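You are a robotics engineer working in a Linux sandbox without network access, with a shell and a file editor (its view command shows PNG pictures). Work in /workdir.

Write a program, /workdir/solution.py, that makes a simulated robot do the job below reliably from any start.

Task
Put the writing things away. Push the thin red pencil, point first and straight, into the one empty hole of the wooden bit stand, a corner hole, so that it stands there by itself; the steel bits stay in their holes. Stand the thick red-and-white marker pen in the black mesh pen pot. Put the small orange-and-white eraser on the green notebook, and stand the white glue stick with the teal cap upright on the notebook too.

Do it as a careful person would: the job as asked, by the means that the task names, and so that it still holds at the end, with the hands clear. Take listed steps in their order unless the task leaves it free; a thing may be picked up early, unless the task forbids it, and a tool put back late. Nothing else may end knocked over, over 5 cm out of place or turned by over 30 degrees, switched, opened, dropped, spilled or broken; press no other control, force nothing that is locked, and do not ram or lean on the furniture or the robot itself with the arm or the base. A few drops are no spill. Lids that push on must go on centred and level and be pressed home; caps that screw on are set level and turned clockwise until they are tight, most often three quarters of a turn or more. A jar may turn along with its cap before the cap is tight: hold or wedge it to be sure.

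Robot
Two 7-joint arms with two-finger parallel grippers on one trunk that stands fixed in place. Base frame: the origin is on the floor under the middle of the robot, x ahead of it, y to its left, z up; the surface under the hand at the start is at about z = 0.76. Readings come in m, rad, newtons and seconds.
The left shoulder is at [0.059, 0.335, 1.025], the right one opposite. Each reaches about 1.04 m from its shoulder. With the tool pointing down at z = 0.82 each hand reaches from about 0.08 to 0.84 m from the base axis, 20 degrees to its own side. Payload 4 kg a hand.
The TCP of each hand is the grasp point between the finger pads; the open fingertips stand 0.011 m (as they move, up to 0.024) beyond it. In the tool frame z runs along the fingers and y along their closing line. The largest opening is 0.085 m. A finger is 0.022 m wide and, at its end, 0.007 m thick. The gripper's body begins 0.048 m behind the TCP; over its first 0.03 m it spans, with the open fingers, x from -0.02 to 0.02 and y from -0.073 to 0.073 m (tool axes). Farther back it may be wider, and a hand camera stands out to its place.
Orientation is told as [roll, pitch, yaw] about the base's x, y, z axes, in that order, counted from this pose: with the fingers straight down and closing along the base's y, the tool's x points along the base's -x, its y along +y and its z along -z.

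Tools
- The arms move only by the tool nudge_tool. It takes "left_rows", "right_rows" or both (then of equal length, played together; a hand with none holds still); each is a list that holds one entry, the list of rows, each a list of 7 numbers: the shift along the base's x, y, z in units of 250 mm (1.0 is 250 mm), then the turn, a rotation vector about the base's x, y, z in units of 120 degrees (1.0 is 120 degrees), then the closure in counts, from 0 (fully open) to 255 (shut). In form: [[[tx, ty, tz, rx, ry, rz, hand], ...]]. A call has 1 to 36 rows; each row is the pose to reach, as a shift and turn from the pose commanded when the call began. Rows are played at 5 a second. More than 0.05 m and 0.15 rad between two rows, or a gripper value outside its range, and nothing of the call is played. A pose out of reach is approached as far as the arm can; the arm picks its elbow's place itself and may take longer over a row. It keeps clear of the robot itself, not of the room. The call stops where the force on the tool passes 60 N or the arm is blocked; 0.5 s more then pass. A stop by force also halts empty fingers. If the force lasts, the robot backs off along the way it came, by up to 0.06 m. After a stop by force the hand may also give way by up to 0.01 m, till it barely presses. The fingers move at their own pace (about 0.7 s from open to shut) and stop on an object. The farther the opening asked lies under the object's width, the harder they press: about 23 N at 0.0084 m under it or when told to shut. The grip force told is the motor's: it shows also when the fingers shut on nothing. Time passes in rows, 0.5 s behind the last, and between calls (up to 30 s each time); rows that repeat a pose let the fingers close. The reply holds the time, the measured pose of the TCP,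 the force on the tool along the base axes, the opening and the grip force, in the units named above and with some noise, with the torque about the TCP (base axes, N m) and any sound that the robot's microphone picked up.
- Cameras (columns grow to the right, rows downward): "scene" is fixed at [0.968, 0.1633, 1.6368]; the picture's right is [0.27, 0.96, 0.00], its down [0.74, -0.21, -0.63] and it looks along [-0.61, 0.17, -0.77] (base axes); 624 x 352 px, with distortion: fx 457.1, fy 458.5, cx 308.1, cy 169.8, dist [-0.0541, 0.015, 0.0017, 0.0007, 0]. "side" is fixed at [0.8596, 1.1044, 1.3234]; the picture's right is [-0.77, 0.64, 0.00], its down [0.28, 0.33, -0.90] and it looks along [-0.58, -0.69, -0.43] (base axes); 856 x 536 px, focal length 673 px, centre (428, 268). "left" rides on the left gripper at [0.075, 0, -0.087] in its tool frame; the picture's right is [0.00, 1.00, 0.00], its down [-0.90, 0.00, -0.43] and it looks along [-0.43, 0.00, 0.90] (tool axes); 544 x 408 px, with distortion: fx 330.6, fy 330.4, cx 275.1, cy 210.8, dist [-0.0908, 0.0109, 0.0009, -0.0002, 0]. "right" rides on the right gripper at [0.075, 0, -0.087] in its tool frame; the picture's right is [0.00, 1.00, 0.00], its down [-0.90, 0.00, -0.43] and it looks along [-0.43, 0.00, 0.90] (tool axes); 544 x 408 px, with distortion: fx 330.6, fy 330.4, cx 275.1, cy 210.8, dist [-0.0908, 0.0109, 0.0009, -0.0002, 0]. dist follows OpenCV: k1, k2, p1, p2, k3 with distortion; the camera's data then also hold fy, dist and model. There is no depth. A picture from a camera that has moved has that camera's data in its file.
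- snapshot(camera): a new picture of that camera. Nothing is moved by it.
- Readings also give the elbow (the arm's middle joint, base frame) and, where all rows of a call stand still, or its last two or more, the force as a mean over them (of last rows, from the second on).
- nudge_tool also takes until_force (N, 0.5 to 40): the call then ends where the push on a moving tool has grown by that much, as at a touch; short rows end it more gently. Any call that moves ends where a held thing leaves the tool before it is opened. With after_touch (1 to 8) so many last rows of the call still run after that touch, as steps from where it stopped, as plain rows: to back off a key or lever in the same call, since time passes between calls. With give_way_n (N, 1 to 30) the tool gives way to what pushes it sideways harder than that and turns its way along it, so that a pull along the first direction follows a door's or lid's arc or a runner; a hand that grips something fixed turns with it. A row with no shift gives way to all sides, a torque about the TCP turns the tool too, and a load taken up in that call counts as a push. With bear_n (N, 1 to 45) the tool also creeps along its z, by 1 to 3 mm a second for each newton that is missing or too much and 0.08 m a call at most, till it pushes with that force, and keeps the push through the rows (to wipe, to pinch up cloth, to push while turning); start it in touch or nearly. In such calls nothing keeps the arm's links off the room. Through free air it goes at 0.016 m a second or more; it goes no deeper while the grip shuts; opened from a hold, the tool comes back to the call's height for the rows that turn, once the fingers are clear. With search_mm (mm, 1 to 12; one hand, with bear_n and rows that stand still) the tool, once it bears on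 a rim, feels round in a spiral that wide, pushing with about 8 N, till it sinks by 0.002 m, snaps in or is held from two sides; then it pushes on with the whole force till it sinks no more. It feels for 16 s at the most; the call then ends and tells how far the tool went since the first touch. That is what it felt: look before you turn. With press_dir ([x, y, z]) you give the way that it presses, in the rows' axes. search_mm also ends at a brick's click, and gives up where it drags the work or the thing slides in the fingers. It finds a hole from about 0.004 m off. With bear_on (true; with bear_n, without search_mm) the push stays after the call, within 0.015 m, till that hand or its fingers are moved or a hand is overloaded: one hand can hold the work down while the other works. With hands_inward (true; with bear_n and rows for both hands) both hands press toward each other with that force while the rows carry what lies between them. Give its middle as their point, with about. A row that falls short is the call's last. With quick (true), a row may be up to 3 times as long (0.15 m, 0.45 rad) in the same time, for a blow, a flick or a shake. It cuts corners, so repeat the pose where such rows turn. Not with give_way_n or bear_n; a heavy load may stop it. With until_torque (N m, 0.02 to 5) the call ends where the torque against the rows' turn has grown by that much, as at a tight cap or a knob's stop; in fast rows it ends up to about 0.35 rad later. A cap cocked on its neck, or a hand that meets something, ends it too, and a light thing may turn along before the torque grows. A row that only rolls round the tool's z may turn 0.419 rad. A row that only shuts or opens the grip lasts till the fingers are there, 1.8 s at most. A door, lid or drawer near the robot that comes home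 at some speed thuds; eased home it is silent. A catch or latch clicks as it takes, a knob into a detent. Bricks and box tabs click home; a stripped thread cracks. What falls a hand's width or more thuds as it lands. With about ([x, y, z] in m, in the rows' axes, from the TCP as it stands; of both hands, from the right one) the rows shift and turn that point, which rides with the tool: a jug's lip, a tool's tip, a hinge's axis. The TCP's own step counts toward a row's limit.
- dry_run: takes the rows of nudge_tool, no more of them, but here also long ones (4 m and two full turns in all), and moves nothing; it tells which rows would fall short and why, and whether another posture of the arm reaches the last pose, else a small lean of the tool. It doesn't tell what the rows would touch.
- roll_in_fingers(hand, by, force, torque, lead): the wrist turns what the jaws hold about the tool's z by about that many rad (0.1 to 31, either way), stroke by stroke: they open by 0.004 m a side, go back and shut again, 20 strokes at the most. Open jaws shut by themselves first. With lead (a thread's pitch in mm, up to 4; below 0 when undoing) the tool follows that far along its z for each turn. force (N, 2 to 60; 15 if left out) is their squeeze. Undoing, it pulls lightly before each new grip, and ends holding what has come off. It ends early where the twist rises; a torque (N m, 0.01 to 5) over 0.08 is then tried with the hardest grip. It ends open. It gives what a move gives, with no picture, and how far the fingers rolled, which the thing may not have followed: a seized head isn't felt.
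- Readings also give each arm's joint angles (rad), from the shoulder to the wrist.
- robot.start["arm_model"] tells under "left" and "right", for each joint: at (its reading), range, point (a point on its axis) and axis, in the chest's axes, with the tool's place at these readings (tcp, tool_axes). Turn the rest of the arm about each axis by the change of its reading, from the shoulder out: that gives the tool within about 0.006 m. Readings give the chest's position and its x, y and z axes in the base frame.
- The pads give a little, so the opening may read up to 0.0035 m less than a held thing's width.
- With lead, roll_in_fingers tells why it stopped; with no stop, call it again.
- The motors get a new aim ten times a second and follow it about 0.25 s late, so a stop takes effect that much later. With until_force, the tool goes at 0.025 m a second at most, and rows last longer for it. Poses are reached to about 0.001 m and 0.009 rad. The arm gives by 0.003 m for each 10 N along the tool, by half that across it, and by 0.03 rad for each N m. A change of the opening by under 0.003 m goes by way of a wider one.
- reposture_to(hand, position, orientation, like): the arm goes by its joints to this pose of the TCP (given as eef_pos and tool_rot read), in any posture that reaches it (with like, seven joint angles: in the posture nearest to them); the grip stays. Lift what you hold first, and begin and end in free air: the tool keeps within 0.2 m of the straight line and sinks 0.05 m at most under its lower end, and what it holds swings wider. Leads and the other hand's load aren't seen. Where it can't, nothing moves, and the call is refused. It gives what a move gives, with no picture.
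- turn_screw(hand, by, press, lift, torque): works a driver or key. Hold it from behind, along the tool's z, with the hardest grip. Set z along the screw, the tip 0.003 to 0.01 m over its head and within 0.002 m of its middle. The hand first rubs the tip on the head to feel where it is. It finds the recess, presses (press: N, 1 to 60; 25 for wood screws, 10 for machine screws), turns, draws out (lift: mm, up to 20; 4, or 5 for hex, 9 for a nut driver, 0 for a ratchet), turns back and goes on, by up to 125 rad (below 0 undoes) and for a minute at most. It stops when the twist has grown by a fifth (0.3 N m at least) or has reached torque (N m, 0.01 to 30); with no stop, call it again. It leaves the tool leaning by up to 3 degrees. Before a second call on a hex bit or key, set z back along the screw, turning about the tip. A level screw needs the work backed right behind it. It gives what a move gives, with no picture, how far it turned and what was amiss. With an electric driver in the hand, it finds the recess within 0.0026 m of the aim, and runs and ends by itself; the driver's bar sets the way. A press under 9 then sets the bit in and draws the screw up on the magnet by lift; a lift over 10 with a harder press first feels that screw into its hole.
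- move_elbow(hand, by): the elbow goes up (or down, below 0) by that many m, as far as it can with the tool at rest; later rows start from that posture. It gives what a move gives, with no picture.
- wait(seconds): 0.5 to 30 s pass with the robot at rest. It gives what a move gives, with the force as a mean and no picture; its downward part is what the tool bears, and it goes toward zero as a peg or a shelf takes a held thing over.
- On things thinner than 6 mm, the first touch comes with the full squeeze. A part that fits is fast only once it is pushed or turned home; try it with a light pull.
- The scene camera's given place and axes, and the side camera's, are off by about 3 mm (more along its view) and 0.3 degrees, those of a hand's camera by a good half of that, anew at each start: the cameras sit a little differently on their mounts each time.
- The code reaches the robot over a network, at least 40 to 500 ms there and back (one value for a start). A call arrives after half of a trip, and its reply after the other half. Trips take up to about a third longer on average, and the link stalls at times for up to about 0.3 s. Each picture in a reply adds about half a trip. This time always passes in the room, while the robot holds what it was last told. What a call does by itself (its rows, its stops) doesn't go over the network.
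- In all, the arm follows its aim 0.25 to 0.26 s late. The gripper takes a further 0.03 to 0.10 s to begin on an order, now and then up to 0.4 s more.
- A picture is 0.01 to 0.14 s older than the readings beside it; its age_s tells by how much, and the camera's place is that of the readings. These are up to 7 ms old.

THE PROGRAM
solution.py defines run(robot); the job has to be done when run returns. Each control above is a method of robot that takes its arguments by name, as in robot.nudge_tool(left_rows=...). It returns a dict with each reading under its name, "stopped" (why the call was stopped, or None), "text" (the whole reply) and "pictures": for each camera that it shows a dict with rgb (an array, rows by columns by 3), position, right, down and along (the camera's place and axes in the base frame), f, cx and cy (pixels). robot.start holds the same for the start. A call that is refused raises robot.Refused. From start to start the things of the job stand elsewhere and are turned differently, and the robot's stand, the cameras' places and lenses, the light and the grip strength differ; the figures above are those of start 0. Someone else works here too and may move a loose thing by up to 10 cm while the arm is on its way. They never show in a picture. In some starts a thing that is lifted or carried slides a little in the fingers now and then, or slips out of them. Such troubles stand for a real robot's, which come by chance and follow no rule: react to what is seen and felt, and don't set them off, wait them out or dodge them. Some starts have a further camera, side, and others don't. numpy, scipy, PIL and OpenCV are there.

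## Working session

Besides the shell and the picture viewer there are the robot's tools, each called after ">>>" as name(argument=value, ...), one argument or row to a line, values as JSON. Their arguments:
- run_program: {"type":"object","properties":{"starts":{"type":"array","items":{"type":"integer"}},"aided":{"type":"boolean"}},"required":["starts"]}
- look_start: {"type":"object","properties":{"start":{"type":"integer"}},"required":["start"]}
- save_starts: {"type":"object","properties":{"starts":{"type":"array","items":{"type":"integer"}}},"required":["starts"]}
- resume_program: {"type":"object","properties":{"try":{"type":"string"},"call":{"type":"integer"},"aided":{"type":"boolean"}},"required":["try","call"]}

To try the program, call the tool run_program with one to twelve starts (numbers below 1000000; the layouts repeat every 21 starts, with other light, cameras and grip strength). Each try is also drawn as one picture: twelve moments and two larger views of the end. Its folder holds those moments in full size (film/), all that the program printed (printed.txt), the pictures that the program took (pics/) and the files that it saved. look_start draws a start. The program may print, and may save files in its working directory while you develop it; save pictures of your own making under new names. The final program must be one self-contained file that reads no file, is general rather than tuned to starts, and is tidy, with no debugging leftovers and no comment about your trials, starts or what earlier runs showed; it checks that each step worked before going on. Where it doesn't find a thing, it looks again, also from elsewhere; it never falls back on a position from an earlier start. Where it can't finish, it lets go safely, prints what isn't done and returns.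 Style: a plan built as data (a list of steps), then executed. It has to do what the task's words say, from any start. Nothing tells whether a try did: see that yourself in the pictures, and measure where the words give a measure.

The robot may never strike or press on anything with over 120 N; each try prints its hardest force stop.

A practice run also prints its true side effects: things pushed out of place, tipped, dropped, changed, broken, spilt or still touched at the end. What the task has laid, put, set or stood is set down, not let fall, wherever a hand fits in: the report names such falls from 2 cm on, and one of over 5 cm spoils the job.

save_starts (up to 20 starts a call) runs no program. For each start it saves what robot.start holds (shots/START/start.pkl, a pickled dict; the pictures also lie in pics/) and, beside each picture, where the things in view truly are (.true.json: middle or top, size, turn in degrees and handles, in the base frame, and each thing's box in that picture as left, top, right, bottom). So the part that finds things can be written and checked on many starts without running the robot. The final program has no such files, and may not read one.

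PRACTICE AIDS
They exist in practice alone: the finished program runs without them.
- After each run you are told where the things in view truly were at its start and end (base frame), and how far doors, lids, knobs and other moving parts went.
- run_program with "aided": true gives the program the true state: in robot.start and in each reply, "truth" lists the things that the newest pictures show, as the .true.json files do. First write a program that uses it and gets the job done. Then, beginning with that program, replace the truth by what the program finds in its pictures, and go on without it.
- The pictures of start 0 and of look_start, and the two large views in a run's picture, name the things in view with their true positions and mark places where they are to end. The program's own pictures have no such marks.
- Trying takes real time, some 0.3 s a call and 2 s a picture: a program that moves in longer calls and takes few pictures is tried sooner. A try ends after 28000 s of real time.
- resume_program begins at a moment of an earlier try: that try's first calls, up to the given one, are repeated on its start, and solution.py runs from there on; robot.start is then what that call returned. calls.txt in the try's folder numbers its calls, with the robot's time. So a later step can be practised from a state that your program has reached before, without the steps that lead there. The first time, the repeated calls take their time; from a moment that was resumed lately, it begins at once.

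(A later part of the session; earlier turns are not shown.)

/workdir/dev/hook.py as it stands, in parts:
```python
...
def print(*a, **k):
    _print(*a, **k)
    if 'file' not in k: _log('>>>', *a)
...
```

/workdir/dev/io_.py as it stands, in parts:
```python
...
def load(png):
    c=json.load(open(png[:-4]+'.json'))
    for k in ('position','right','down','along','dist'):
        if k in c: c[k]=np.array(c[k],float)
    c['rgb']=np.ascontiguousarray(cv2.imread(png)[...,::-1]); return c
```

```bash
cd /workdir && cat src/20_vision.py src/25_pot.py src/26_stand.py
```

```text
# ---------------------------------------------------------------- seeing

FOUND = 0.62    # a fit this good counts as a sighting
UNSEEN = 0.55   # what a hidden point adds to a fit


def colour_maps(rgb):
    """For each colour name, how much each pixel looks like it (0 to 1)."""
    hue, sat, value = cv2.split(cv2.cvtColor(rgb.astype(np.float32) / 255, cv2.COLOR_RGB2HSV))
    hue = (hue + 60) % 360 - 60
    coloured = ramp(sat * value, 0.05, 0.11)

    def hues(low, high, soft):
        return ramp(hue, low - soft, low + soft) * ramp(hue, high + soft, high - soft) * coloured

    lit = ramp(value, 0.22, 0.36)
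    maps = {
        "red": hues(-16, 15, 4) * ramp(sat, 0.38, 0.58),
        "pink": hues(-16, 17, 4) * ramp(sat, 0.18, 0.32) * lit,
        "orange": hues(15, 36, 3) * ramp(sat, 0.40, 0.56) * ramp(value, 0.36, 0.56),
        "tan": hues(20, 46, 4) * ramp(sat, 0.22, 0.40) * lit,
        "wood": hues(22, 42, 4) * ramp(sat, 0.22, 0.34) * ramp(sat, 0.82, 0.70) * ramp(value, 0.28, 0.44),
        "green": hues(85, 145, 8) * ramp(sat, 0.18, 0.30),
        "teal": hues(155, 195, 6) * ramp(sat, 0.25, 0.42),
        "white": ramp(sat, 0.38, 0.24) * ramp(value, 0.15, 0.85),
    }
    return {name: image.astype(np.float32) for name, image in maps.items()}


def sample(image, pixels):
    """The image's values at pixel positions of any shape."""
    flat = np.clip(pixels, -9, 9999).reshape(-1, 2).astype(np.float32)
    padded = np.resize(flat, (len(flat) // 1024 + 1, 1024, 2))
    values = cv2.remap(image, padded, None, cv2.INTER_LINEAR, borderMode=cv2.BORDER_CONSTANT)
    return values.reshape(-1)[:len(flat)].reshape(pixels.shape[:-1])


class View:
    """A picture with its camera. `covered` lists corner sets of what blocks the view."""

    def __init__(self, picture, covered=()):
        self.rgb = np.asarray(picture["rgb"], np.uint8)
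        self.eye = np.array(picture["position"], float)
        self.axes = np.array([picture[key] for key in ("right", "down", "along")], float)
        self.focal = np.array([picture["f"], picture.get("fy", picture["f"])], float)
        self.middle = np.array([picture["cx"], picture["cy"]], float)
        self.dist = np.array(picture.get("dist", np.zeros(5)), float)
        self.colour = colour_maps(self.rgb)
        self.shade = np.log(self.rgb.astype(np.float32).mean(2) + 12)
        self.open = np.ones(self.rgb.shape[:2], np.float32)
        for corners in covered:
            hull = cv2.convexHull(np.round(self.project(corners, limit=9.0)).astype(np.int32))
            cv2.fillConvexPoly(self.open, hull, 0.0)

    def project(self, points, limit=1.3):
        local = (np.asarray(points) - self.eye) @ self.axes.T
        depth = np.maximum(local[..., 2], 1e-3)
        x, y = np.clip(local[..., 0] / depth, -limit, limit), np.clip(local[..., 1] / depth, -limit, limit)
        k1, k2, p1, p2 = self.dist[:4]
        r2 = np.minimum(x * x + y * y, 2.0)
        scale = 1 + r2 * (k1 + k2 * r2)
        u = x * scale + 2 * p1 * x * y + p2 * (r2 + 2 * x * x)
        v = y * scale + 2 * p2 * x * y + p1 * (r2 + 2 * y * y)
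        return np.stack([u, v], -1) * self.focal + self.middle

    def rays(self, pixels):
        matrix = np.array([[self.focal[0], 0, self.middle[0]], [0, self.focal[1], self.middle[1]], [0, 0, 1]])
        flat = cv2.undistortPoints(np.array(pixels, float).reshape(-1, 1, 2), matrix, self.dist)[:, 0]
        return unit(np.column_stack([flat, np.ones(len(flat))]) @ self.axes)

    def on_plane(self, pixels, z):
        rays = self.rays(pixels)
        return self.eye + rays * ((z - self.eye[2]) / np.minimum(rays[:, 2:], -1e-3))

    def shows(self, points):
        """The share of these points that is in the picture and not covered."""
        return float(sample(self.open, self.project(points)).mean())

    def match(self, kind, centres, axes, tops=UP):
        """How well the picture agrees (0 to 1) with a thing of this kind at each of many poses."""
        end_on = 0.0
        if kind.round:
            tops = self.eye - centres
            tops = tops - axes * (tops * axes).sum(-1, keepdims=True)
            end_on = ramp(np.linalg.norm(tops, axis=-1), 0.06, 0.025)
        tops = unit(np.broadcast_to(tops, centres.shape))
        frames = np.stack([axes, np.cross(tops, axes), tops], 1)
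        total = 0.0
        for colour, wanted, weight, points in kind.patches:
            pixels = self.project(centres[:, None] + points @ frames)
            value, seen = sample(self.colour[colour], pixels), sample(self.open, pixels)
            agreement = (seen * (value if wanted else 1 - value) + (1 - seen) * UNSEEN).mean(1)
            if colour != kind.key:
                agreement += end_on * (UNSEEN - agreement)
            total = total + weight * np.log(0.1 + 0.9 * agreement)
        return np.exp(total / sum(patch[2] for patch in kind.patches))


def climb(score, start, steps, shrinks=5):
    """Pattern search for the best parameters; `score` rates many sets at once."""
    best, moves = np.array(start, float), grid(*[(0, -1, 1)] * len(steps)) * steps
    for _ in range(40):
        scores = score(best + moves)
        index = int(np.argmax(scores))
        best = best + moves[index]
        if index == 0:
            moves, shrinks = moves / 2, shrinks - 1
            if shrinks == 0:
                break
    return best, float(scores[index])


def in_workspace(points):
    return (points[..., 0] > 0.15) & (points[..., 0] < 1.2) & (np.abs(points[..., 1]) < 1.2)


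def find(view, name, support=TABLE, upright=0, near=None, within=0.15, avoid=()):
    """The best fit of a thing that rests at the height `support`, or None. It lies flat, or
    stands with its x pointing up (`upright` 1) or down (-1)."""
    kind = KINDS[name]
    z = support + kind.size[0 if upright else 2] / 2
    mask = (view.colour[kind.key] * view.open > 0.5).astype(np.uint8)
    _, labels, stats, _ = cv2.connectedComponentsWithStats(mask)
    if len(rows) < 4:
        return None
    seeds = view.on_plane(np.column_stack([columns, rows]), z + upright * kind.key_x)
    pixel_area = (np.linalg.norm(seeds - view.eye, axis=1) / view.focal[0]) ** 2
    keep = in_workspace(seeds) & (stats[labels[rows, columns], cv2.CC_STAT_AREA] * pixel_area < 0.06)
    if near is not None:
        keep &= np.linalg.norm(seeds[:, :2] - near[:2], axis=1) < within + abs(kind.key_x)
    for place in avoid:
        keep &= np.linalg.norm(seeds[:, :2] - place[:2], axis=1) > kind.size[0] / 2
    if not keep.any():
        return None
    cell = max(0.005, kind.size[1] / 5)
    seeds = seeds[keep]
    seeds = seeds[np.unique(np.round(seeds[:, :2] / cell), axis=0, return_index=True)[1], :2]
    seeds = seeds[::len(seeds) // 700 + 1]
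    yaws = [0.0] if upright else np.linspace(-np.pi, np.pi, 60 if name == "pencil" else 24, endpoint=False)

    def poses(params):
        axes = np.tile(upright * UP, (len(params), 1)) if upright else level(params[:, 2])
        return np.column_stack([params[:, :2], np.full(len(params), z)]), axes

    def score(params):
        return view.match(kind, *poses(params))

    guesses = np.column_stack([np.repeat(seeds, len(yaws), 0), np.tile(yaws, len(seeds))])
    if not upright:
        guesses[:, :2] -= kind.key_x * level(guesses[:, 2])[:, :2]
    scores = score(guesses)
    fits = []
    for _ in range(4):
        guess = guesses[np.argmax(scores)]
        fits.append(climb(score, guess, [0.004, 0.004, 0.06]))
        alike = np.linalg.norm(guesses[:, :2] - guess[:2], axis=1) < 0.03
        scores[alike & (np.abs(wrap(guesses[:, 2] - guess[2])) < 0.8)] = 0.0
    params, quality = max(fits, key=lambda fit: fit[1])
    centres, axes = poses(params[None])
    return Thing(name, centres[0], axes[0], quality)


def ring_strength(view, xs, ys, z, radius):
    """For each place of a grid, how clearly a level ring of this radius shows round it."""
    cell = xs[1] - xs[0]
    plane = np.stack([*np.meshgrid(xs, ys, indexing="ij"), np.full((len(xs), len(ys)), z)], -1)
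    pixels = view.project(plane)
    shade = cv2.GaussianBlur(sample(cv2.GaussianBlur(view.shade, (0, 0), 0.7), pixels), (0, 0), 0.6)
    dull = 1 - np.max([view.colour[name] for name in ("red", "orange", "wood", "green", "teal")], axis=0)
    seen = cv2.erode(sample(view.open, pixels), np.ones((5, 5)))
    along_x, along_y = np.gradient(shade)
    weight = seen * sample(dull, pixels) / (along_x ** 2 + along_y ** 2 + 0.035 ** 2)
    offsets = np.arange(-int(radius / cell) - 4, int(radius / cell) + 5) * cell
    dx, dy = np.meshgrid(offsets, offsets, indexing="ij")
    ring = np.exp(-0.5 * ((np.hypot(dx, dy) - radius) / 0.0018) ** 2)
    ring, turn = ring / ring.sum(), 2 * np.arctan2(dy, dx)
    return (cv2.filter2D((along_x ** 2 - along_y ** 2) * weight, -1, ring * np.cos(turn), borderType=0)
            + cv2.filter2D(2 * along_x * along_y * weight, -1, ring * np.sin(turn), borderType=0))


def find_pot(views, near=None, within=0.15, avoid=()):
    """The black pot hardly differs from the table; its rim and its foot show as rings."""
    height, cell = KINDS["pot"].size[0], 0.002
    if near is None:
        xs, ys = np.arange(0.15, 1.1, cell), np.arange(-0.9, 1.1, cell)
    else:
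        xs, ys = (np.arange(c - within - 0.05, c + within + 0.05, cell) for c in near[:2])
    total = 0.0
    for view in views:
        rim = ring_strength(view, xs, ys, TABLE + height - 0.002, 0.0385)
        foot = ring_strength(view, xs, ys, TABLE + 0.003, 0.036)
        slack = np.ones((3, 3) if len(views) == 1 else (5, 5))
        strength = np.maximum(0.7 * rim + 0.3 * cv2.dilate(foot, np.ones((3, 3))), 0)
        total = total + cv2.GaussianBlur(cv2.dilate(strength, slack), (0, 0), 1.0)
    for place in avoid:
        total[np.hypot(xs[:, None] - place[0], ys - place[1]) < 0.04] = 0.0
    i, j = np.unravel_index(np.argmax(total), total.shape)
    return Thing("pot", np.array([xs[i], ys[j], TABLE + height / 2]), UP, float(total[i, j]))


def circle(radius, count=12):
    return radius * level(np.linspace(-np.pi, np.pi, count, endpoint=False))


def fit_holes(view, stand):
    """The stand placed more exactly by its pattern of holes; the score says how clear that is."""
    shade = cv2.GaussianBlur(view.shade, (0, 0), 1.0)
    inner = np.vstack([circle(0.0025, 6), [0.003 * UP, 0.006 * UP]])

    def score(params):
        along = level(params[:, 2])
        frames = np.stack([along, np.cross(UP, along), np.broadcast_to(UP, along.shape)], 1)
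        centres = np.column_stack([params[:, :2], np.full(len(params), stand.centre[2])])
        holes = (centres[:, None] + HOLES @ frames)[:, :, None]
        around = view.project(holes + circle(0.009, 8))
        contrast = np.median(sample(shade, around), -1) - sample(shade, view.project(holes + inner)).mean(-1)
        seen = sample(view.open, around).min(-1)
        return (seen * np.tanh(contrast / 0.5) * sample(view.colour["wood"], around).mean(-1) + (1 - seen) * 0.2).mean(-1)

    shifts = grid(np.arange(-0.03, 0.031, 0.003), np.arange(-0.012, 0.013, 0.003), (-0.06, 0.0, 0.06))
    guesses = np.column_stack([stand.point(shifts * [1, 1, 0])[:, :2], stand.yaw + shifts[:, 2]])
    params, clarity = climb(score, guesses[np.argmax(score(guesses))], [0.001, 0.001, 0.02], shrinks=3)
    return Thing("stand", np.append(params[:2], stand.centre[2]), level(params[2]), clarity)


def emptiness(view, holes):
    """For each hole, how brown it is inside: an empty one shows wood, the others steel."""
    pixels = view.project(holes[:, None] + np.vstack([circle(0.0012, 6) + z * UP for z in (0.0, 0.002, 0.004)]))
    red, blue = (sample(view.rgb[..., channel].astype(np.float32), pixels).sum(1) for channel in (0, 2))
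    return (red - blue) / (red + blue + 1)


def centre_hole(view, hole):
    """The middle of the dark disc nearest to where the hole is thought to be, and its contrast."""
    offsets = np.arange(-0.0075, 0.0076, 0.0003)
    places = hole + grid(offsets, offsets, (0.0,))
    inside, outside = (sample(view.shade, view.project(places[:, None] + circle(radius, 24)))
                       for radius in (0.003, 0.005))
    contrast = np.tanh((outside - inside) / 0.5).mean(1)
    return places[np.argmax(contrast)], float(contrast.max())


def edge(positions, profile):
    """Where a profile falls most steeply."""
    fall = profile[:-8] - profile[8:]
    return np.average(positions[4:-4], weights=np.maximum(fall - 0.4 * fall.max(), 1e-9))


def paint_ends(view, centre, axis):
    """Where the rear and the front end of the pencil's paint seem to be, measured from where the
    pencil is thought to be: two distances along it and two beside it."""
    across = unit(np.cross(axis, view.eye - centre))
    redness = view.rgb.astype(np.float32) @ np.array([1, -2, 1], np.float32)

    def strip(lengths, sides, toward=0.0):
        points = lengths[..., None] * axis + sides[..., None] * across + toward * np.cross(across, axis)
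        return sample(redness, view.project(centre + points))

    sides, stations = np.arange(-0.012, 0.0121, 0.0001), np.linspace(-0.04, 0.05, 10)
    middles = []
    for station in stations:
        profile = strip(station + np.linspace(-0.005, 0.005, 15)[:, None], sides).mean(0)
        middle = sides[np.argmax(np.convolve(profile, np.ones(75), "same"))]
        flanks = [middle + outward * np.arange(0.0017, 0.006, 0.0001) for outward in (-1, 1)]
        middles.append(np.mean([edge(flank, np.interp(flank, sides, profile)) for flank in flanks]))
    slope, offset = theilslopes(middles, stations, method="joint")[:2]

    def along(lengths):
        return strip(lengths[:, None], offset + slope * lengths[:, None] + np.linspace(-0.0015, 0.0015, 7), 0.0036).mean(1)

    lengths = np.arange(-0.11, 0.12, 0.0005)
    falls = np.convolve(along(lengths), np.repeat([-1, 1], 10), "same") / 10
    front = lengths[np.argmax(falls * (lengths > 0.03))]
    rear = lengths[np.argmin(falls * (lengths > front - 0.146) * (lengths < front - 0.08))]
    if falls.max() < 12:
        raise Setback("the pencil can't be made out between the fingers")
    windows = [end + outward * np.arange(-0.004, 0.0041, 0.0001) for end, outward in ((rear, -1), (front, 1))]
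    ends = np.array([edge(window, along(window)) for window in windows])
    return ends, offset + slope * ends


def find_in_pot(view, pot):
    """The best fit of the marker standing in the pot, however it leans."""
    kind, floor = KINDS["marker"], TABLE + POT_FLOOR
    places = np.vstack([[[0, 0, 0]], circle(0.014, 6), circle(0.028, 12)])[:, :2]
    guesses = np.array([[*foot, *rim] for foot in places for rim in places])
    fits = []
    for way_up in (1, -1):
        def poses(params):
            feet = np.column_stack([pot.centre[:2] + params[:, :2], np.full(len(params), floor)])
            axes = unit(np.column_stack([params[:, 2:] - params[:, :2], np.full(len(params), pot.top - floor)]))
            return feet + axes * kind.size[0] / 2, way_up * axes

        def score(params):
            inside = np.maximum(np.hypot(*params[:, :2].T), np.hypot(*params[:, 2:].T)) < 0.036
            return view.match(kind, *poses(params)) * inside

        params, quality = climb(score, guesses[np.argmax(score(guesses))], [0.004] * 4, shrinks=2)
        fits.append(Thing("marker", *(value[0] for value in poses(params[None])), quality))
    return max(fits, key=lambda fit: fit.score)
```

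```bash
cd /workdir && cat src/28_hand.py src/30_model.py; for s in 0 1 14 27; do echo "== $s"; grep -n "WATCH\|RELEASES" runs/018_start$s/log.txt | tail -8; tail -14 runs/018_start$s/log.txt | cut -c1-200; done
```

```text
# ---------------------------------------------------------------- the hand

MAX_OPENING = 0.085
PAD_HALF_WIDTH = 0.011
CAMERA = np.array([0.075, 0.0, -0.087])
CLEAR_SIGHT = np.array([-0.2, 0.0, 0.98])


def tool_frame(yaw, tilt):
    """Tool axes (columns) with a level closing line. The camera's side faces `yaw`; with
    `tilt` above 0 the fingers point that way too and the camera is on top."""
    yaw, tilt = np.broadcast_arrays(yaw, tilt)
    ahead, tilt = level(yaw), tilt[..., None]
    x, z = np.cos(tilt) * ahead + np.sin(tilt) * UP, np.sin(tilt) * ahead - np.cos(tilt) * UP
    return np.stack([x, np.cross(z, x), z], -1)


def fingertip(opening):
    """How far the fingertips stand beyond the TCP."""
    return float(np.interp(opening, [0.0, 0.018, 0.031, 0.045, 0.065, 0.085],
                           [0.0243, 0.0242, 0.0234, 0.0218, 0.0177, 0.011]))


def finger_corners(opening):
    """Corner sets, in the tool frame, of the parts of the fingers that the hand's camera sees."""
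    tip, gap = fingertip(opening), opening / 2
    pad = grid((-0.012, 0.012), (gap - 0.001, gap + 0.009), (tip + 0.001, tip - 0.04))
    joint = grid((-0.014, 0.014), (gap, gap + 0.018), (tip - 0.028, tip - 0.06))
    link = np.vstack([grid((-0.015, 0.015), (gap + 0.012, gap + 0.026), (tip - 0.038,)),
                      grid((-0.02, 0.02), (0.004, 0.075), (-0.055,))])
    return [part * [1, side, 1] for part in (pad, joint, link) for side in (-1, 1)]


def hand_balls(opening):
    """Balls (x, y, z, radius) in the tool frame that enclose the hand up to the wrist."""
    tip, gap = fingertip(opening), opening / 2
    finger = np.array([[0, gap + 0.001, tip - 0.010, 0.010], [0, gap + 0.003, tip - 0.028, 0.012],
                       [0, gap + 0.015, tip - 0.050, 0.016], [0, gap / 2 + 0.034, -0.060, 0.020]])
    body = [[0, 0, -0.088, 0.040], [0, 0, -0.130, 0.045], [0, 0, -0.170, 0.055], [0, 0, -0.220, 0.050],
            [0, 0, -0.265, 0.050], [0, 0, -0.310, 0.060], [0.083, 0, -0.100, 0.028], [-0.048, 0, -0.110, 0.030]]
    return np.vstack([finger, finger * [1, -1, 1, 1], body])


def pose_of(position, yaw, tilt):
    """Poses are rows of five numbers: the TCP's place, yaw and tilt."""
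    position, yaw, tilt = np.asarray(position, float), np.asarray(yaw, float), np.asarray(tilt, float)
    return np.stack(np.broadcast_arrays(*np.moveaxis(position, -1, 0), yaw, tilt), -1)


def axes_of(poses):
    return tool_frame(poses[..., 3], poses[..., 4])


def pose_with(local, at, yaw, tilt):
    """The pose(s) that bring a point of the tool frame to the place `at`."""
    return pose_of(at - tool_frame(yaw, tilt) @ np.asarray(local, float), yaw, tilt)


def moved(poses, up=0.0, back=0.0, aside=0.0, across=0.0):
    """Poses raised, drawn back along the fingers, or shifted level toward the camera's side
    or along the closing line."""
    shift = up * UP + axes_of(poses) @ [0.0, across, -back] + aside * level(poses[..., 3])
    return pose_of(poses[..., :3] + shift, poses[..., 3], poses[..., 4])


def looking_at(point, yaw, tilt, distance):
    """The pose(s) from which the hand's camera sees a point clear of the fingers."""
    return pose_with(CAMERA + distance * CLEAR_SIGHT, point, yaw, tilt)


@dataclass
class Load:
    """What a hand holds, in the tool frame. `down` is to point down when it is put away."""
    name: str
    centre: np.ndarray
    axis: np.ndarray
    down: np.ndarray
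    width: float

    @property
    def foot(self):
        return self.centre + self.down * KINDS[self.name].size[0 if abs(self.down @ self.axis) > 0.7 else 2] / 2

    @property
    def tilt(self):
        """The tool's tilt at which it is the right way up."""
        return float(np.arctan2(-self.down[0], self.down[2]))

    def balls(self):
        length, width, _ = KINDS[self.name].size
        spine = self.centre + np.linspace(-1, 1, 5)[:, None] * self.axis * (length - width) / 2
        return np.column_stack([spine, np.full(5, width / 2)])

    def corners(self):
        balls = self.balls()
        return (balls[[0, -1], None, :3] + grid(*[(-1, 1)] * 3) * (balls[0, 3] + 0.001)).reshape(-1, 3)


# ---------------------------------------------------------------- choosing poses and routes

UPPER_ARM, FOREARM, WRIST_TO_TCP = 0.4208, 0.3143, 0.3095
JOINT_SIGNS = {"left": np.array([-1, 1, 1, 1, 1, 1, 1]), "right": np.array([1, 1, -1, 1, -1, 1, -1])}
# Lowest and highest angles: shoulder swing (outward), elbow, forearm roll, wrist, tool roll.
EASY = np.array([[-0.8, 0.6, -1.8, 0.5, -2.4], [1.8, 2.2, 1.8, 1.7, 2.4]])
UTMOST = np.array([[-1.5, 0.2, -2.8, 0.12, -3.4], [2.4, 2.5, 2.8, 1.98, 3.4]])
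RULED_OUT = 100.0           # costs are counted in seconds; this much means "not this way"
SPEED, TURN_SPEED = 0.22, 0.66
CRUISE = TABLE + 0.11       # on the way, hand and load stay above this ...
BERTH = 0.03                # ... and this far from every known thing
YAWS = np.linspace(-np.pi, np.pi, 24, endpoint=False)


def posture(shoulder, poses):
    """Joint angles, elbow and wrist of the arm with its elbow up."""
    axes = axes_of(poses)
    wrist = poses[..., :3] - WRIST_TO_TCP * axes[..., 2]
    way = wrist - shoulder
    reach = np.linalg.norm(way, axis=-1)
    cosine = (reach ** 2 - UPPER_ARM ** 2 - FOREARM ** 2) / (2 * UPPER_ARM * FOREARM)
    bend = np.arccos(np.clip(cosine, -1, 1)) - np.maximum(cosine - 1, 0)
    swing = np.arctan2(way[..., 1], way[..., 0])
    lean = np.arccos(way[..., 2] / reach) - np.arctan2(FOREARM * np.sin(bend), UPPER_ARM + FOREARM * np.cos(bend))
    forearm = tool_frame(swing, np.pi - lean - bend) * [-1, -1, 1]
    hand = np.swapaxes(forearm, -1, -2) @ axes * [-1, -1, 1]
    angles = [swing, lean, np.zeros_like(lean), bend, np.arctan2(hand[..., 1, 2], hand[..., 0, 2]),
              np.arccos(np.clip(hand[..., 2, 2], -1, 1)), np.arctan2(hand[..., 2, 1], -hand[..., 2, 0])]
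    return np.stack(angles, -1), wrist - FOREARM * forearm[..., 2], wrist


def strain(shoulder, angles):
    """The cost of postures near the ends of the joints' ranges."""
    angles = angles[..., [0, 3, 4, 5, 6]] * [np.sign(shoulder[1]), 1, 1, 1, 1]
    excess = np.maximum(((angles[..., None, :] - EASY) / (UTMOST - EASY)).max(-2), 0)
    return (5 * excess ** 2 + RULED_OUT * ramp(excess, 1.0, 1.1)).sum(-1)


def placed(shoulder, poses, balls):
    """Middles and radii of the tool's balls and of the forearm's at these poses."""
    _, elbow, wrist = posture(shoulder, poses)
    middles = poses[..., None, :3] + balls[:, :3] @ np.swapaxes(axes_of(poses), -1, -2)
    forearm = wrist[..., None, :] + np.array([[0.25], [0.5], [0.75]]) * (elbow - wrist)[..., None, :]
    return np.concatenate([middles, forearm], -2), np.append(balls[:, 3], [0.055] * 3)


def posts_of(thing):
    """Upright cylinders (x, y, radius, top) that enclose a thing."""
    length, width, _ = thing.kind.size
    if thing.upright:
        return [[*thing.centre[:2], thing.kind.sway + width / 2, thing.top]]
    if thing.name == "notebook":
        return [[*thing.point([x, y, 0])[:2], 0.038, thing.top] for x, y in grid((-0.072, 0, 0.072), (-0.043, 0.043))]
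    along = np.linspace(-1, 1, int(length / 0.03) + 1) * (length - width) / 2
    top = thing.top + (BIT_HEIGHT if thing.name == "stand" else 0.0)
    return [[*(thing.centre + x * thing.axis)[:2], 0.55 * width, top] for x in along]


def gaps(middles, radii, posts):
    """Each ball's distance from the nearest post."""
    beside = np.hypot(middles[..., :1] - posts[:, 0], middles[..., 1:2] - posts[:, 1]) - posts[:, 2]
    above = middles[..., 2:] - posts[:, 3]
    outside = np.hypot(np.maximum(beside, 0), np.maximum(above, 0))
    return (outside + np.minimum(np.maximum(beside, above), 0)).min(-1) - radii


def pose_cost(shoulder, poses, balls, posts):
    """The cost of poses that strain the arm or bring it close to things."""
    gap = gaps(*placed(shoulder, poses, balls), posts).min(-1)
    return (strain(shoulder, posture(shoulder, poses)[0])
            + 10 * ramp(gap, BERTH, 0.0) ** 2 + RULED_OUT * ramp(gap, 0.002, -0.004))


def duration(steps):
    """How long the arm takes for these changes of pose."""
    return np.maximum(np.linalg.norm(steps[..., :3], axis=-1) / SPEED,
                      np.linalg.norm(steps[..., 3:], axis=-1) / TURN_SPEED)


def nearest_turn(poses, start):
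    """The same poses with their yaw counted the short way round from `start`."""
    return pose_of(poses[..., :3], start[..., 3] + wrap(poses[..., 3] - start[..., 3]), poses[..., 4])


def wound(shoulder, poses, start, roll=None):
    """The same poses with their yaw counted the way round that the last joint, now at `roll`,
    can go from `start`."""
    before, after = posture(shoulder, start)[0], posture(shoulder, poses)[0]
    roll = before[6] if roll is None else roll + wrap(before[6] - roll)
    nearest = roll + wrap(after[..., 6] - roll)
    turn = after[..., 0] - before[0] + roll - np.where(np.abs(nearest) < 3.25, nearest, after[..., 6])
    return nearest_turn(poses, pose_of(poses[..., :3], start[3] + turn, 0.0))


def route_cost(shoulder, roll, routes, balls, posts):
    """The cost of routes of equally many corners; `roll` is the last joint's present angle."""
    steps = np.diff(routes, axis=1)
    share = np.linspace(0, 1, 12, endpoint=False)[:, None]
    poses = (routes[:, :-1, None] + share * steps[:, :, None]).reshape(len(routes), -1, 5)
    poses = np.concatenate([poses, routes[:, -1:]], 1)
    angles = np.unwrap(posture(shoulder, poses)[0], axis=1)
    angles[..., 6] += 2 * np.pi * np.round((roll - angles[:, :1, 6]) / (2 * np.pi))
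    strains = strain(shoulder, angles)
    middles, radii = placed(shoulder, poses, balls)
    gap, height = gaps(middles, radii, posts), middles[..., 2] - radii
    least_gap, least_height = BERTH, CRUISE
    for end in (slice(0, 1), slice(-1, None)):
        away = middles - middles[:, end]
        least_gap = np.minimum(least_gap, gap[:, end] - 0.002 + 0.25 * np.linalg.norm(away, axis=-1))
        least_height = np.minimum(least_height, height[:, end] - 0.004 + 0.7 * np.linalg.norm(away[..., :2], axis=-1))
    closeness = np.maximum(least_gap - gap, 0).max((1, 2)) + 0.4 * np.maximum(least_height - height, 0).max((1, 2))
    length = duration(steps).sum(1) + 2 * np.linalg.norm(steps[..., :3], axis=-1).sum(1)
    return length + np.maximum(strains.max(1) - strains[:, 0], strains[:, -1]) + RULED_OUT * closeness / 0.015


def best_route(start, goal, cost):
    """Bends the straight way at two corners for as long as that lowers its cost."""
    rng = np.random.default_rng(0)
    route = np.linspace(start, goal, 4)
    raised = np.array([[start, moved(start, up=up), moved(goal, up=max(start[2] + up - goal[2], 0)), goal]
                       for up in (0.03, 0.06, 0.1, 0.15, 0.2, 0.26)])
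    trials = np.concatenate([route[None], raised])
    for spread in (1.0, 1.0, 0.7, 0.7, 0.5, 0.5, 0.3, 0.3, 0.2):
        costs = cost(trials)
        route = trials[np.argmin(costs)]
        trials = np.repeat(route[None], 40, 0)
        changes = rng.normal(size=(36, 2, 5)) * (rng.random((36, 2, 5)) < 0.3)
        trials[4:, 1:3] += changes * spread * [0.05, 0.05, 0.07, 0.6, 0.4]
        trials[1:4] += np.array([0.15, 0.4, 1.0])[:, None, None] * (np.linspace(start, goal, 4) - route)
    return route, float(costs.min())
== 0
49:    WATCH lean [-1.23 0.87] tip [0.3950 0.4309 0.7773] centre [0.3931 0.4322 0.8633] true ([0.394, 0.432, 0.865], -38.0, [0.779, 0.951]) hole [0.407, 0.428, 0.77]
56:    WATCH lean [-0.89 0.16] tip [0.4050 0.4303 0.7683] centre [0.4036 0.4305 0.8543] true ([0.405, 0.43, 0.856], -32.0, [0.77, 0.942]) hole [0.407, 0.428, 0.77]
60:    WATCH lean [-0.98 0.41] tip [0.4050 0.4299 0.7681] centre [0.4036 0.4305 0.8541] true ([0.405, 0.43, 0.856], -21.0, [0.77, 0.942]) hole [0.407, 0.428, 0.77]
64:    WATCH lean [0.12 0.33] tip [0.4047 0.4296 0.7680] centre [0.4049 0.4301 0.8540] true ([0.406, 0.429, 0.856], -36.0, [0.77, 0.942]) hole [0.407, 0.428, 0.77]
68:    WATCH lean [-0.15 -0.36] tip [0.4047 0.4300 0.7682] centre [0.4045 0.4294 0.8542] true ([0.406, 0.428, 0.856], 31.0, [0.77, 0.942]) hole [0.407, 0.428, 0.77]
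72:    WATCH lean [-0.07 -0.49] tip [0.4047 0.4302 0.7683] centre [0.4046 0.4294 0.8543] true ([0.406, 0.428, 0.856], 31.0, [0.77, 0.942]) hole [0.407, 0.428, 0.77]
76:    WATCH lean [0.02 0.16] tip [0.4048 0.4298 0.7682] centre [0.4049 0.4301 0.8542] true ([0.406, 0.429, 0.856], -43.0, [0.77, 0.942]) hole [0.407, 0.428, 0.77]
81:>>> RELEASES  0.16FELL[2 -26]yaw75
#33 t48.5 nudge l n4 p[0.4111 0.4491 0.9006] y75 t-45 w0.0078 f[-0.4 0.0 -0.9] q[-0.3 1.5 -0.3 1.5 -0.6]
#34 snap left
    paint_ends [-62.16 75.36 -1.58 0.52] cpu 0.0
    WATCH lean [-0.07 -0.49] tip [0.4047 0.4302 0.7683] centre [0.4046 0.4294 0.8543] true ([0.406, 0.428, 0.856], 31.0, [0.77, 0.942]) hole [0.407, 0.428, 0.77]
#35 t50.0 nudge l n4 p[0.4112 0.4503 0.9006] y75 t-45 w0.0078 f[0.6 0.2 -0.3] q[-0.3 1.5 -0.3 1.5 -0.6]
#36 snap left
    paint_ends [-61.84 75.56 -1.32 0.94] cpu 0.0
    WATCH lean [0.02 0.16] tip [0.4048 0.4298 0.7682] centre [0.4049 0.4301 0.8542] true ([0.406, 0.429, 0.856], -43.0, [0.77, 0.942]) hole [0.407, 0.428, 0.77]
#37 t51.3 nudge l n1 p[0.4101 0.4502 0.9006] y75 t-45 w0.0118 f[-0.3 -0.3 -0.3] q[-0.3 1.5 -0.3 1.5 -0.6]
#38 t52.5 nudge l n3 p[0.4101 0.4502 0.9005] y75 t-45 w0.0118 f[-0.7 0.6 0.8] q[-0.3 1.5 -0.3 1.5 -0.6]
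#39 snap left
      TRUTH pencil [0.406 0.429 0.856] -> [0.409 0.402 0.852] yaw -43.0->96.0 tilt 72 z [0.769, 0.934]
>>> RELEASES  0.16FELL[2 -26]yaw75
>>> ABORT
== 1
113:    WATCH lean [-0.41 -0.43] tip [0.4564 0.5271 0.7658] centre [0.4558 0.5264 0.8518] true ([0.455, 0.527, 0.856], 34.0, [0.77, 0.942]) hole [0.457, 0.528, 0.77]
117:    WATCH lean [-0.06 -0.08] tip [0.4564 0.5271 0.7658] centre [0.4563 0.5270 0.8518] true ([0.456, 0.528, 0.856], 7.0, [0.77, 0.942]) hole [0.457, 0.528, 0.77]
124:    WATCH lean [-0.20 -0.29] tip [0.4568 0.5272 0.7661] centre [0.4565 0.5268 0.8521] true ([0.456, 0.529, 0.856], -100.0, [0.77, 0.942]) hole [0.457, 0.528, 0.77]
131:    WATCH lean [-0.28 0.24] tip [0.4565 0.5264 0.7658] centre [0.4561 0.5267 0.8518] true ([0.456, 0.528, 0.856], -87.0, [0.77, 0.942]) hole [0.457, 0.528, 0.77]
136:    WATCH lean [-0.32 0.29] tip [0.4566 0.5263 0.7657] centre [0.4561 0.5267 0.8517] true ([0.454, 0.526, 0.856], 44.0, [0.77, 0.942]) hole [0.457, 0.528, 0.77]
140:    WATCH lean [-0.39 0.34] tip [0.4565 0.5277 0.7658] centre [0.4560 0.5282 0.8518] true ([0.454, 0.527, 0.856], 40.0, [0.77, 0.942]) hole [0.457, 0.528, 0.77]
144:    WATCH lean [-0.04 -0.07] tip [0.4565 0.5279 0.7657] centre [0.4564 0.5278 0.8517] true ([0.455, 0.527, 0.856], 58.0, [0.77, 0.942]) hole [0.457, 0.528, 0.77]
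149:>>> RELEASES  0.27+ 0.44+ 0.09FELL[-62 -73]yaw-120
#75 t92.2 nudge l n4 p[0.4442 0.5107 0.9137] y-120 t-46 w0.0065 f[-0.2 -0.1 -0.3] q[-1.0 2.3 1.6 1.2 0.6]
#76 snap left
    paint_ends [-65.35 74.63 -0.71 -2.15] cpu 0.0
    WATCH lean [-0.39 0.34] tip [0.4565 0.5277 0.7658] centre [0.4560 0.5282 0.8518] true ([0.454, 0.527, 0.856], 40.0, [0.77, 0.942]) hole [0.457, 0.528, 0.77]
#77 t93.9 nudge l n4 p[0.4451 0.5098 0.9137] y-120 t-46 w0.0065 f[-0.2 -0.2 -0.6] q[-1.0 2.3 1.6 1.2 0.6]
#78 snap left
    paint_ends [-65.25 74.43 -0.67 -2.03] cpu 0.0
    WATCH lean [-0.04 -0.07] tip [0.4565 0.5279 0.7657] centre [0.4564 0.5278 0.8517] true ([0.455, 0.527, 0.856], 58.0, [0.77, 0.942]) hole [0.457, 0.528, 0.77]
#79 t95.2 nudge l n1 p[0.4458 0.5093 0.9139] y-120 t-46 w0.0115 f[0.0 0.5 -0.1] q[-1.0 2.3 1.6 1.2 0.6]
#80 t96.4 nudge l n3 p[0.4458 0.5093 0.9139] y-120 t-46 w0.0115 f[-0.2 -0.3 -0.7] q[-1.0 2.3 1.6 1.2 0.6]
#81 snap left
      TRUTH pencil [0.455 0.527 0.856] -> [0.395 0.455 0.764] yaw 58.0->60.0 tilt 86 z [0.76, 0.768]
>>> RELEASES  0.27+ 0.44+ 0.09FELL[-62 -73]yaw-120
>>> ABORT
== 14
46:    WATCH lean [-0.16 -0.66] tip [0.5740 0.0683 0.8072] centre [0.5738 0.0673 0.8932] true ([0.574, 0.069, 0.892], 73.0, [0.806, 0.978]) hole [0.626, 0.05, 0.77]
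52:    WATCH lean [0.54 -1.26] tip [0.6265 0.0600 0.7801] centre [0.6273 0.0581 0.8660] true ([0.628, 0.06, 0.865], 106.0, [0.779, 0.951]) hole [0.626, 0.05, 0.77]
59:    WATCH lean [-0.05 -0.95] tip [0.6259 0.0484 0.7710] centre [0.6259 0.0469 0.8570] true ([0.626, 0.049, 0.856], 91.0, [0.77, 0.942]) hole [0.626, 0.05, 0.77]
63:    WATCH lean [-0.41 -0.79] tip [0.6261 0.0483 0.7714] centre [0.6255 0.0471 0.8574] true ([0.626, 0.049, 0.856], 97.0, [0.77, 0.942]) hole [0.626, 0.05, 0.77]
67:    WATCH lean [0.06 -0.47] tip [0.6262 0.0485 0.7712] centre [0.6263 0.0478 0.8572] true ([0.627, 0.05, 0.856], 139.0, [0.77, 0.942]) hole [0.626, 0.05, 0.77]
71:    WATCH lean [0.00 -0.07] tip [0.6259 0.0487 0.7715] centre [0.6259 0.0486 0.8575] true ([0.627, 0.05, 0.856], 168.0, [0.77, 0.942]) hole [0.626, 0.05, 0.77]
76:>>> RELEASES  0.07FELL[-88 -3]yaw-180
#29 t43.7 nudge l n4 p[0.6054 0.0491 0.9163] y-180 t-45 w0.0073 f[0.3 -0.4 0.3] q[0.4 1.9 1.3 0.3 1.2]
#30 snap left
    paint_ends [-62.69 69.80 -1.83 -0.07] cpu 0.0
    WATCH lean [0.06 -0.47] tip [0.6262 0.0485 0.7712] centre [0.6263 0.0478 0.8572] true ([0.627, 0.05, 0.856], 139.0, [0.77, 0.942]) hole [0.626, 0.05, 0.77]
#31 t45.2 nudge l n4 p[0.6050 0.0500 0.9168] y-180 t-45 w0.0073 f[0.0 -0.1 -0.5] q[0.4 1.9 1.3 0.2 1.2]
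#32 snap left
    paint_ends [-62.34 70.55 -1.55 0.38] cpu 0.0
    WATCH lean [0.00 -0.07] tip [0.6259 0.0487 0.7715] centre [0.6259 0.0486 0.8575] true ([0.627, 0.05, 0.856], 168.0, [0.77, 0.942]) hole [0.626, 0.05, 0.77]
#33 t46.4 nudge l n1 p[0.6052 0.0505 0.9167] y-180 t-45 w0.0121 f[-0.3 0.5 0.1] q[0.4 1.9 1.3 0.2 1.2]
#34 t47.5 nudge l n3 p[0.6052 0.0504 0.9167] y-180 t-45 w0.0121 f[0.4 0.4 0.8] q[0.4 1.9 1.3 0.2 1.2]
#35 snap left
      TRUTH pencil [0.627 0.050 0.856] -> [0.538 0.047 0.783] yaw 168.0->2.0 tilt 169 z [0.778, 0.789]
>>> RELEASES  0.07FELL[-88 -3]yaw-180
>>> ABORT
== 27
43:    WATCH lean [0.68 0.14] tip [0.4151 0.4431 0.8077] centre [0.4161 0.4433 0.8937] true ([0.417, 0.443, 0.894], 156.0, [0.808, 0.98]) hole [0.457, 0.478, 0.77]
49:    WATCH lean [0.84 -0.44] tip [0.4469 0.4836 0.7788] centre [0.4481 0.4829 0.8648] true ([0.449, 0.483, 0.865], 132.0, [0.779, 0.951]) hole [0.457, 0.478, 0.77]
56:    WATCH lean [0.93 -0.13] tip [0.4553 0.4780 0.7700] centre [0.4567 0.4778 0.8559] true ([0.457, 0.478, 0.856], 150.0, [0.77, 0.942]) hole [0.457, 0.478, 0.77]
60:    WATCH lean [0.96 -0.31] tip [0.4553 0.4782 0.7699] centre [0.4568 0.4778 0.8559] true ([0.457, 0.478, 0.856], 147.0, [0.77, 0.942]) hole [0.457, 0.478, 0.77]
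64:    WATCH lean [0.30 0.22] tip [0.4556 0.4782 0.7701] centre [0.4560 0.4785 0.8561] true ([0.457, 0.478, 0.856], 153.0, [0.77, 0.942]) hole [0.457, 0.478, 0.77]
68:    WATCH lean [-0.14 0.28] tip [0.4558 0.4778 0.7698] centre [0.4556 0.4782 0.8558] true ([0.456, 0.478, 0.856], 41.0, [0.77, 0.942]) hole [0.457, 0.478, 0.77]
72:    WATCH lean [-0.17 -0.25] tip [0.4568 0.4781 0.7702] centre [0.4565 0.4777 0.8562] true ([0.457, 0.478, 0.856], 77.0, [0.77, 0.942]) hole [0.457, 0.478, 0.77]
77:>>> RELEASES  0.30FELL[-1 26]yaw-120
#30 t44.4 nudge l n4 p[0.4452 0.4598 0.8993] y-120 t-46 w0.0074 f[0.3 -0.1 0.3] q[-0.9 2.4 1.6 1.2 0.5]
#31 snap left
    paint_ends [-61.41 73.07 0.19 2.01] cpu 0.0
    WATCH lean [-0.14 0.28] tip [0.4558 0.4778 0.7698] centre [0.4556 0.4782 0.8558] true ([0.456, 0.478, 0.856], 41.0, [0.77, 0.942]) hole [0.457, 0.478, 0.77]
#32 t46.0 nudge l n4 p[0.4463 0.4588 0.8991] y-120 t-47 w0.0074 f[0.3 -0.6 0.2] q[-0.9 2.4 1.6 1.2 0.5]
#33 snap left
    paint_ends [-61.74 72.70 0.41 2.12] cpu 0.0
    WATCH lean [-0.17 -0.25] tip [0.4568 0.4781 0.7702] centre [0.4565 0.4777 0.8562] true ([0.457, 0.478, 0.856], 77.0, [0.77, 0.942]) hole [0.457, 0.478, 0.77]
#34 t47.1 nudge l n1 p[0.4462 0.4588 0.8991] y-120 t-47 w0.0118 f[0.1 0.4 0.2] q[-0.9 2.4 1.6 1.2 0.5]
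#35 t48.3 nudge l n3 p[0.4462 0.4588 0.8991] y-120 t-47 w0.0118 f[0.3 -0.7 -0.8] q[-0.9 2.4 1.6 1.2 0.5]
#36 snap left
      TRUTH pencil [0.457 0.478 0.856] -> [0.456 0.504 0.852] yaw 77.0->-88.0 tilt 75 z [0.769, 0.935]
>>> RELEASES  0.30FELL[-1 26]yaw-120
>>> ABORT
```

```bash
cd /workdir && cat > dev/ptruth.py <<'E'
import pickle,glob,sys,numpy as np
for d in sys.argv[1:]:
    print('==',d); last=None
    for f in sorted(glob.glob(d+'/v*.pkl')):
        try: v=pickle.load(open(f,'rb'))
        except Exception as e: continue
        T=v['truth']; p=T.get('pencil'); h=T.get('hole')
        if not p or not h or p['centre'][2]<0.84 or p['centre'][2]>0.858: continue
        r=v.get('reading') or {}; w=[x for k,x in r.items() if k.endswith('width')]
        s=f"off {np.round((np.array(p['centre'][:2])-h['top'][:2])*1e3).astype(int)} leandir {(p['yaw']+360)%360-180:.0f} z {p['centre'][2]} tilt {p.get('tilt')} held {bool(v.get('load'))} w {w and round(w[0],3)} standyaw {T['stand']['yaw']}"
        if s!=last: print(f[-8:],s)
        last=s
E
python3 dev/ptruth.py runs/016_start3 runs/018_start1; ls runs | tr '\n' ' '; python3 - <<'E'
import json
t=json.load(open('/workdir/shots/0/pics/000_scene.true.json')) if 0 else None
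import glob
f=glob.glob('/workdir/shots/0/**/*scene*.true.json',recursive=True)[0]
d=json.load(open(f))
d=d if isinstance(d,list) else d.get('things',d)
for x in d:
    if any(k in x['name'] for k in ('pencil','hole','stand')): print(x)
print([x['name'] for x in d])
E
```

```text
== runs/016_start3
v026.pkl off [ 0 -2] leandir -68 z 0.856 tilt 89 held True w 0.008 standyaw -135.0
v028.pkl off [-1  0] leandir -41 z 0.856 tilt 90 held True w 0.008 standyaw -135.0
v031.pkl off [-1  0] leandir -20 z 0.856 tilt 90 held False w 0.028 standyaw -135.0
v035.pkl off [-1  0] leandir -20 z 0.856 tilt 90 held False w 0.044 standyaw -135.0
v044.pkl off [-1  0] leandir -20 z 0.856 tilt 90 held True w 0.02 standyaw -135.0
v045.pkl off [-1  0] leandir -20 z 0.856 tilt 90 held True w [] standyaw -135.0
v049.pkl off [-1  0] leandir -20 z 0.856 tilt 90 held True w 0.02 standyaw -135.0
v050.pkl off [-1  0] leandir -20 z 0.856 tilt 90 held True w [] standyaw -135.0
v054.pkl off [-1  0] leandir -20 z 0.856 tilt 90 held True w 0.02 standyaw -135.0
v055.pkl off [-1  0] leandir -20 z 0.856 tilt 90 held True w [] standyaw -135.0
v059.pkl off [-1  0] leandir -20 z 0.856 tilt 90 held True w 0.02 standyaw -135.0
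v060.pkl off [-1  0] leandir -20 z 0.856 tilt 90 held True w [] standyaw -135.0
v064.pkl off [-1  0] leandir -20 z 0.856 tilt 90 held True w 0.02 standyaw -135.0
v065.pkl off [-1  0] leandir -20 z 0.856 tilt 90 held True w [] standyaw -135.0
v069.pkl off [-1  0] leandir -20 z 0.856 tilt 90 held True w 0.02 standyaw -135.0
v070.pkl off [-1  0] leandir -20 z 0.856 tilt 90 held True w [] standyaw -135.0
v074.pkl off [-1  0] leandir -20 z 0.856 tilt 90 held True w 0.02 standyaw -135.0
v075.pkl off [-1  0] leandir -20 z 0.856 tilt 90 held True w [] standyaw -135.0
v079.pkl off [-1  0] leandir -20 z 0.856 tilt 90 held True w 0.02 standyaw -135.0
v080.pkl off [-1  0] leandir -20 z 0.856 tilt 90 held True w [] standyaw -135.0
v084.pkl off [-1  0] leandir -20 z 0.856 tilt 90 held True w 0.02 standyaw -135.0
v085.pkl off [-1  0] leandir -20 z 0.856 tilt 90 held True w [] standyaw -135.0
v089.pkl off [-1  0] leandir -20 z 0.856 tilt 90 held True w 0.02 standyaw -135.0
v095.pkl off [-1  0] leandir -20 z 0.856 tilt 90 held False w 0.04 standyaw -135.0
v098.pkl off [-1  0] leandir -20 z 0.856 tilt 90 held False w 0.085 standyaw -135.0
v101.pkl off [-1  0] leandir -20 z 0.856 tilt 90 held False w 0.049 standyaw -135.0
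v110.pkl off [-1  0] leandir -20 z 0.856 tilt 90 held True w 0.022 standyaw -135.0
== runs/018_start1
v040.pkl off [-1  0] leandir -86 z 0.856 tilt 90 held True w 0.007 standyaw -90.0
v042.pkl off [0 1] leandir -41 z 0.856 tilt 90 held True w 0.006 standyaw -90.0
v045.pkl off [-1  1] leandir -35 z 0.856 tilt 90 held True w 0.012 standyaw -90.0
v047.pkl off [-1  1] leandir -35 z 0.856 tilt 90 held True w 0.006 standyaw -90.0
v052.pkl off [-1  1] leandir 65 z 0.856 tilt 89 held True w 0.006 standyaw -90.0
v054.pkl off [-1  1] leandir 66 z 0.856 tilt 89 held True w 0.006 standyaw -90.0
v056.pkl off [-1  0] leandir 80 z 0.856 tilt 90 held True w 0.006 standyaw -90.0
v058.pkl off [-1  0] leandir 79 z 0.856 tilt 90 held True w 0.006 standyaw -90.0
v060.pkl off [-2 -1] leandir -146 z 0.856 tilt 91 held True w 0.006 standyaw -90.0
v062.pkl off [-1  0] leandir -173 z 0.856 tilt 90 held True w 0.006 standyaw -90.0
v065.pkl off [-2  1] leandir 129 z 0.856 tilt 90 held True w 0.011 standyaw -90.0
v067.pkl off [-1  1] leandir 80 z 0.856 tilt 90 held True w 0.006 standyaw -90.0
v072.pkl off [-1  0] leandir 93 z 0.856 tilt 90 held True w 0.006 standyaw -90.0
v074.pkl off [-3 -2] leandir -136 z 0.856 tilt 92 held True w 0.006 standyaw -90.0
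v076.pkl off [-3 -1] leandir -140 z 0.856 tilt 92 held True w 0.006 standyaw -90.0
v078.pkl off [-2 -1] leandir -122 z 0.856 tilt 92 held True w 0.006 standyaw -90.0
003_start0 004_start0 005_start0 006_start0 007_start0 007_start5 008_start0 011_start0 011_start10 011_start14 011_start2 012_start0 013_start0 014_start0 015_start0 015_start1 015_start14 015_start3 016_start0 016_start1 016_start14 016_start27 016_start3 016_start30 017_start27 018_start0 018_start1 018_start14 018_start27 018_start30 018_start33 {'name': 'pencil', 'centre': [0.32, 0.35, 0.764], 'size': [0.172, 0.008, 0.008], 'yaw': -90.0, 'tilt': 0, 'foot_top_z': [0.76, 0.768], 'box': [275, 176, 345, 193]}
{'name': 'stand hole for the size eight star bit', 'top': [0.407, 0.428, 0.77], 'size': [0.008, 0.008], 'yaw': -90.0}
{'name': 'bit stand', 'centre': [0.42, 0.38, 0.769], 'size': [0.128, 0.056, 0.019], 'yaw': -90.0, 'tilt': 0, 'foot_top_z': [0.76, 0.779], 'box': [306, 196, 366, 232]}
['pencil', 'stand hole for the size eight star bit', 'marker pen', 'pen pot', 'eraser', 'notebook', 'glue stick', 'two millimetre hex bit', 'size ten star bit', 'two and a half millimetre hex bit', 'size fifteen star bit', 'three millimetre hex bit', 'size twenty star bit', 'bit stand', 'four millimetre hex bit', 'small cross bit']
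```

```bash
cd /workdir && cat dev/exp.py; grep -h "TRUTH pencil" runs/*/log.txt | grep "0.85[12]\] yaw" | cut -c1-140; cat runs/017*/printed.txt | cut -c1-220 | head -30
```

```text
import numpy as np
def run(robot):
    h='left'; w=robot.start[h+'_width']
    def show(tag,r=None):
        t=[t for t in robot.snapshot(camera=h)['truth'] if t['name']=='pencil']
        print(tag, t and (t[0]['centre'],t[0]['yaw']), r and (r[h+'_width'],r[h+'_finger_force'],r[h+'_eef_pos'],r[h+'_force']))
    def fingers(o,n=1): return robot.nudge_tool(left_rows=[[[0,0,0,0,0,0,min(255,round((0.0852-o)*3000))]]*n])
    print(w); show('held')
    show('light',fingers(w-0.0010))
    show('open',fingers(w+0.006))
    robot.wait(seconds=1.0); show('1s')
    show('wide',fingers(w+0.02))
    robot.wait(seconds=1.0); show('2s')
      TRUTH pencil [0.406 0.431 0.856] -> [0.381 0.436 0.851] yaw -46.0->-16.0 tilt 87 z [0.769, 0.933]
      TRUTH pencil [0.455 0.529 0.857] -> [0.451 0.554 0.852] yaw -39.0->-80.0 tilt 110 z [0.769, 0.934]
      TRUTH pencil [0.406 0.429 0.856] -> [0.411 0.454 0.852] yaw -87.0->-99.0 tilt 109 z [0.769, 0.934]
      TRUTH pencil [0.457 0.528 0.856] -> [0.445 0.554 0.851] yaw -171.0->-66.0 tilt 108 z [0.769, 0.933]
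      TRUTH pencil [0.662 0.086 0.856] -> [0.644 0.066 0.852] yaw -93.0->45.0 tilt 97 z [0.769, 0.935]
      TRUTH pencil [0.406 0.429 0.856] -> [0.409 0.402 0.852] yaw -43.0->96.0 tilt 72 z [0.769, 0.934]
      TRUTH pencil [0.457 0.478 0.856] -> [0.456 0.504 0.852] yaw 77.0->-88.0 tilt 75 z [0.769, 0.935]
      TRUTH pencil [0.407 0.528 0.856] -> [0.401 0.552 0.852] yaw 115.0->-77.0 tilt 109 z [0.769, 0.935]
0.0066
held ([0.457, 0.478, 0.856], -81.0) None
light ([0.457, 0.478, 0.856], -75.0) (0.0066, 5.4, [0.4568, 0.4993, 0.8986], [0.0, 0.0, -0.3])
open ([0.457, 0.478, 0.856], -68.0) (0.0125, 0.1, [0.4568, 0.4993, 0.8986], [-0.2, -1.0, 0.1])
1s ([0.457, 0.478, 0.856], -68.0) None
wide ([0.457, 0.478, 0.856], -68.0) (0.0264, 0.0, [0.4568, 0.4993, 0.8986], [-0.2, 0.0, -0.4])
2s ([0.457, 0.478, 0.856], -68.0) None
```

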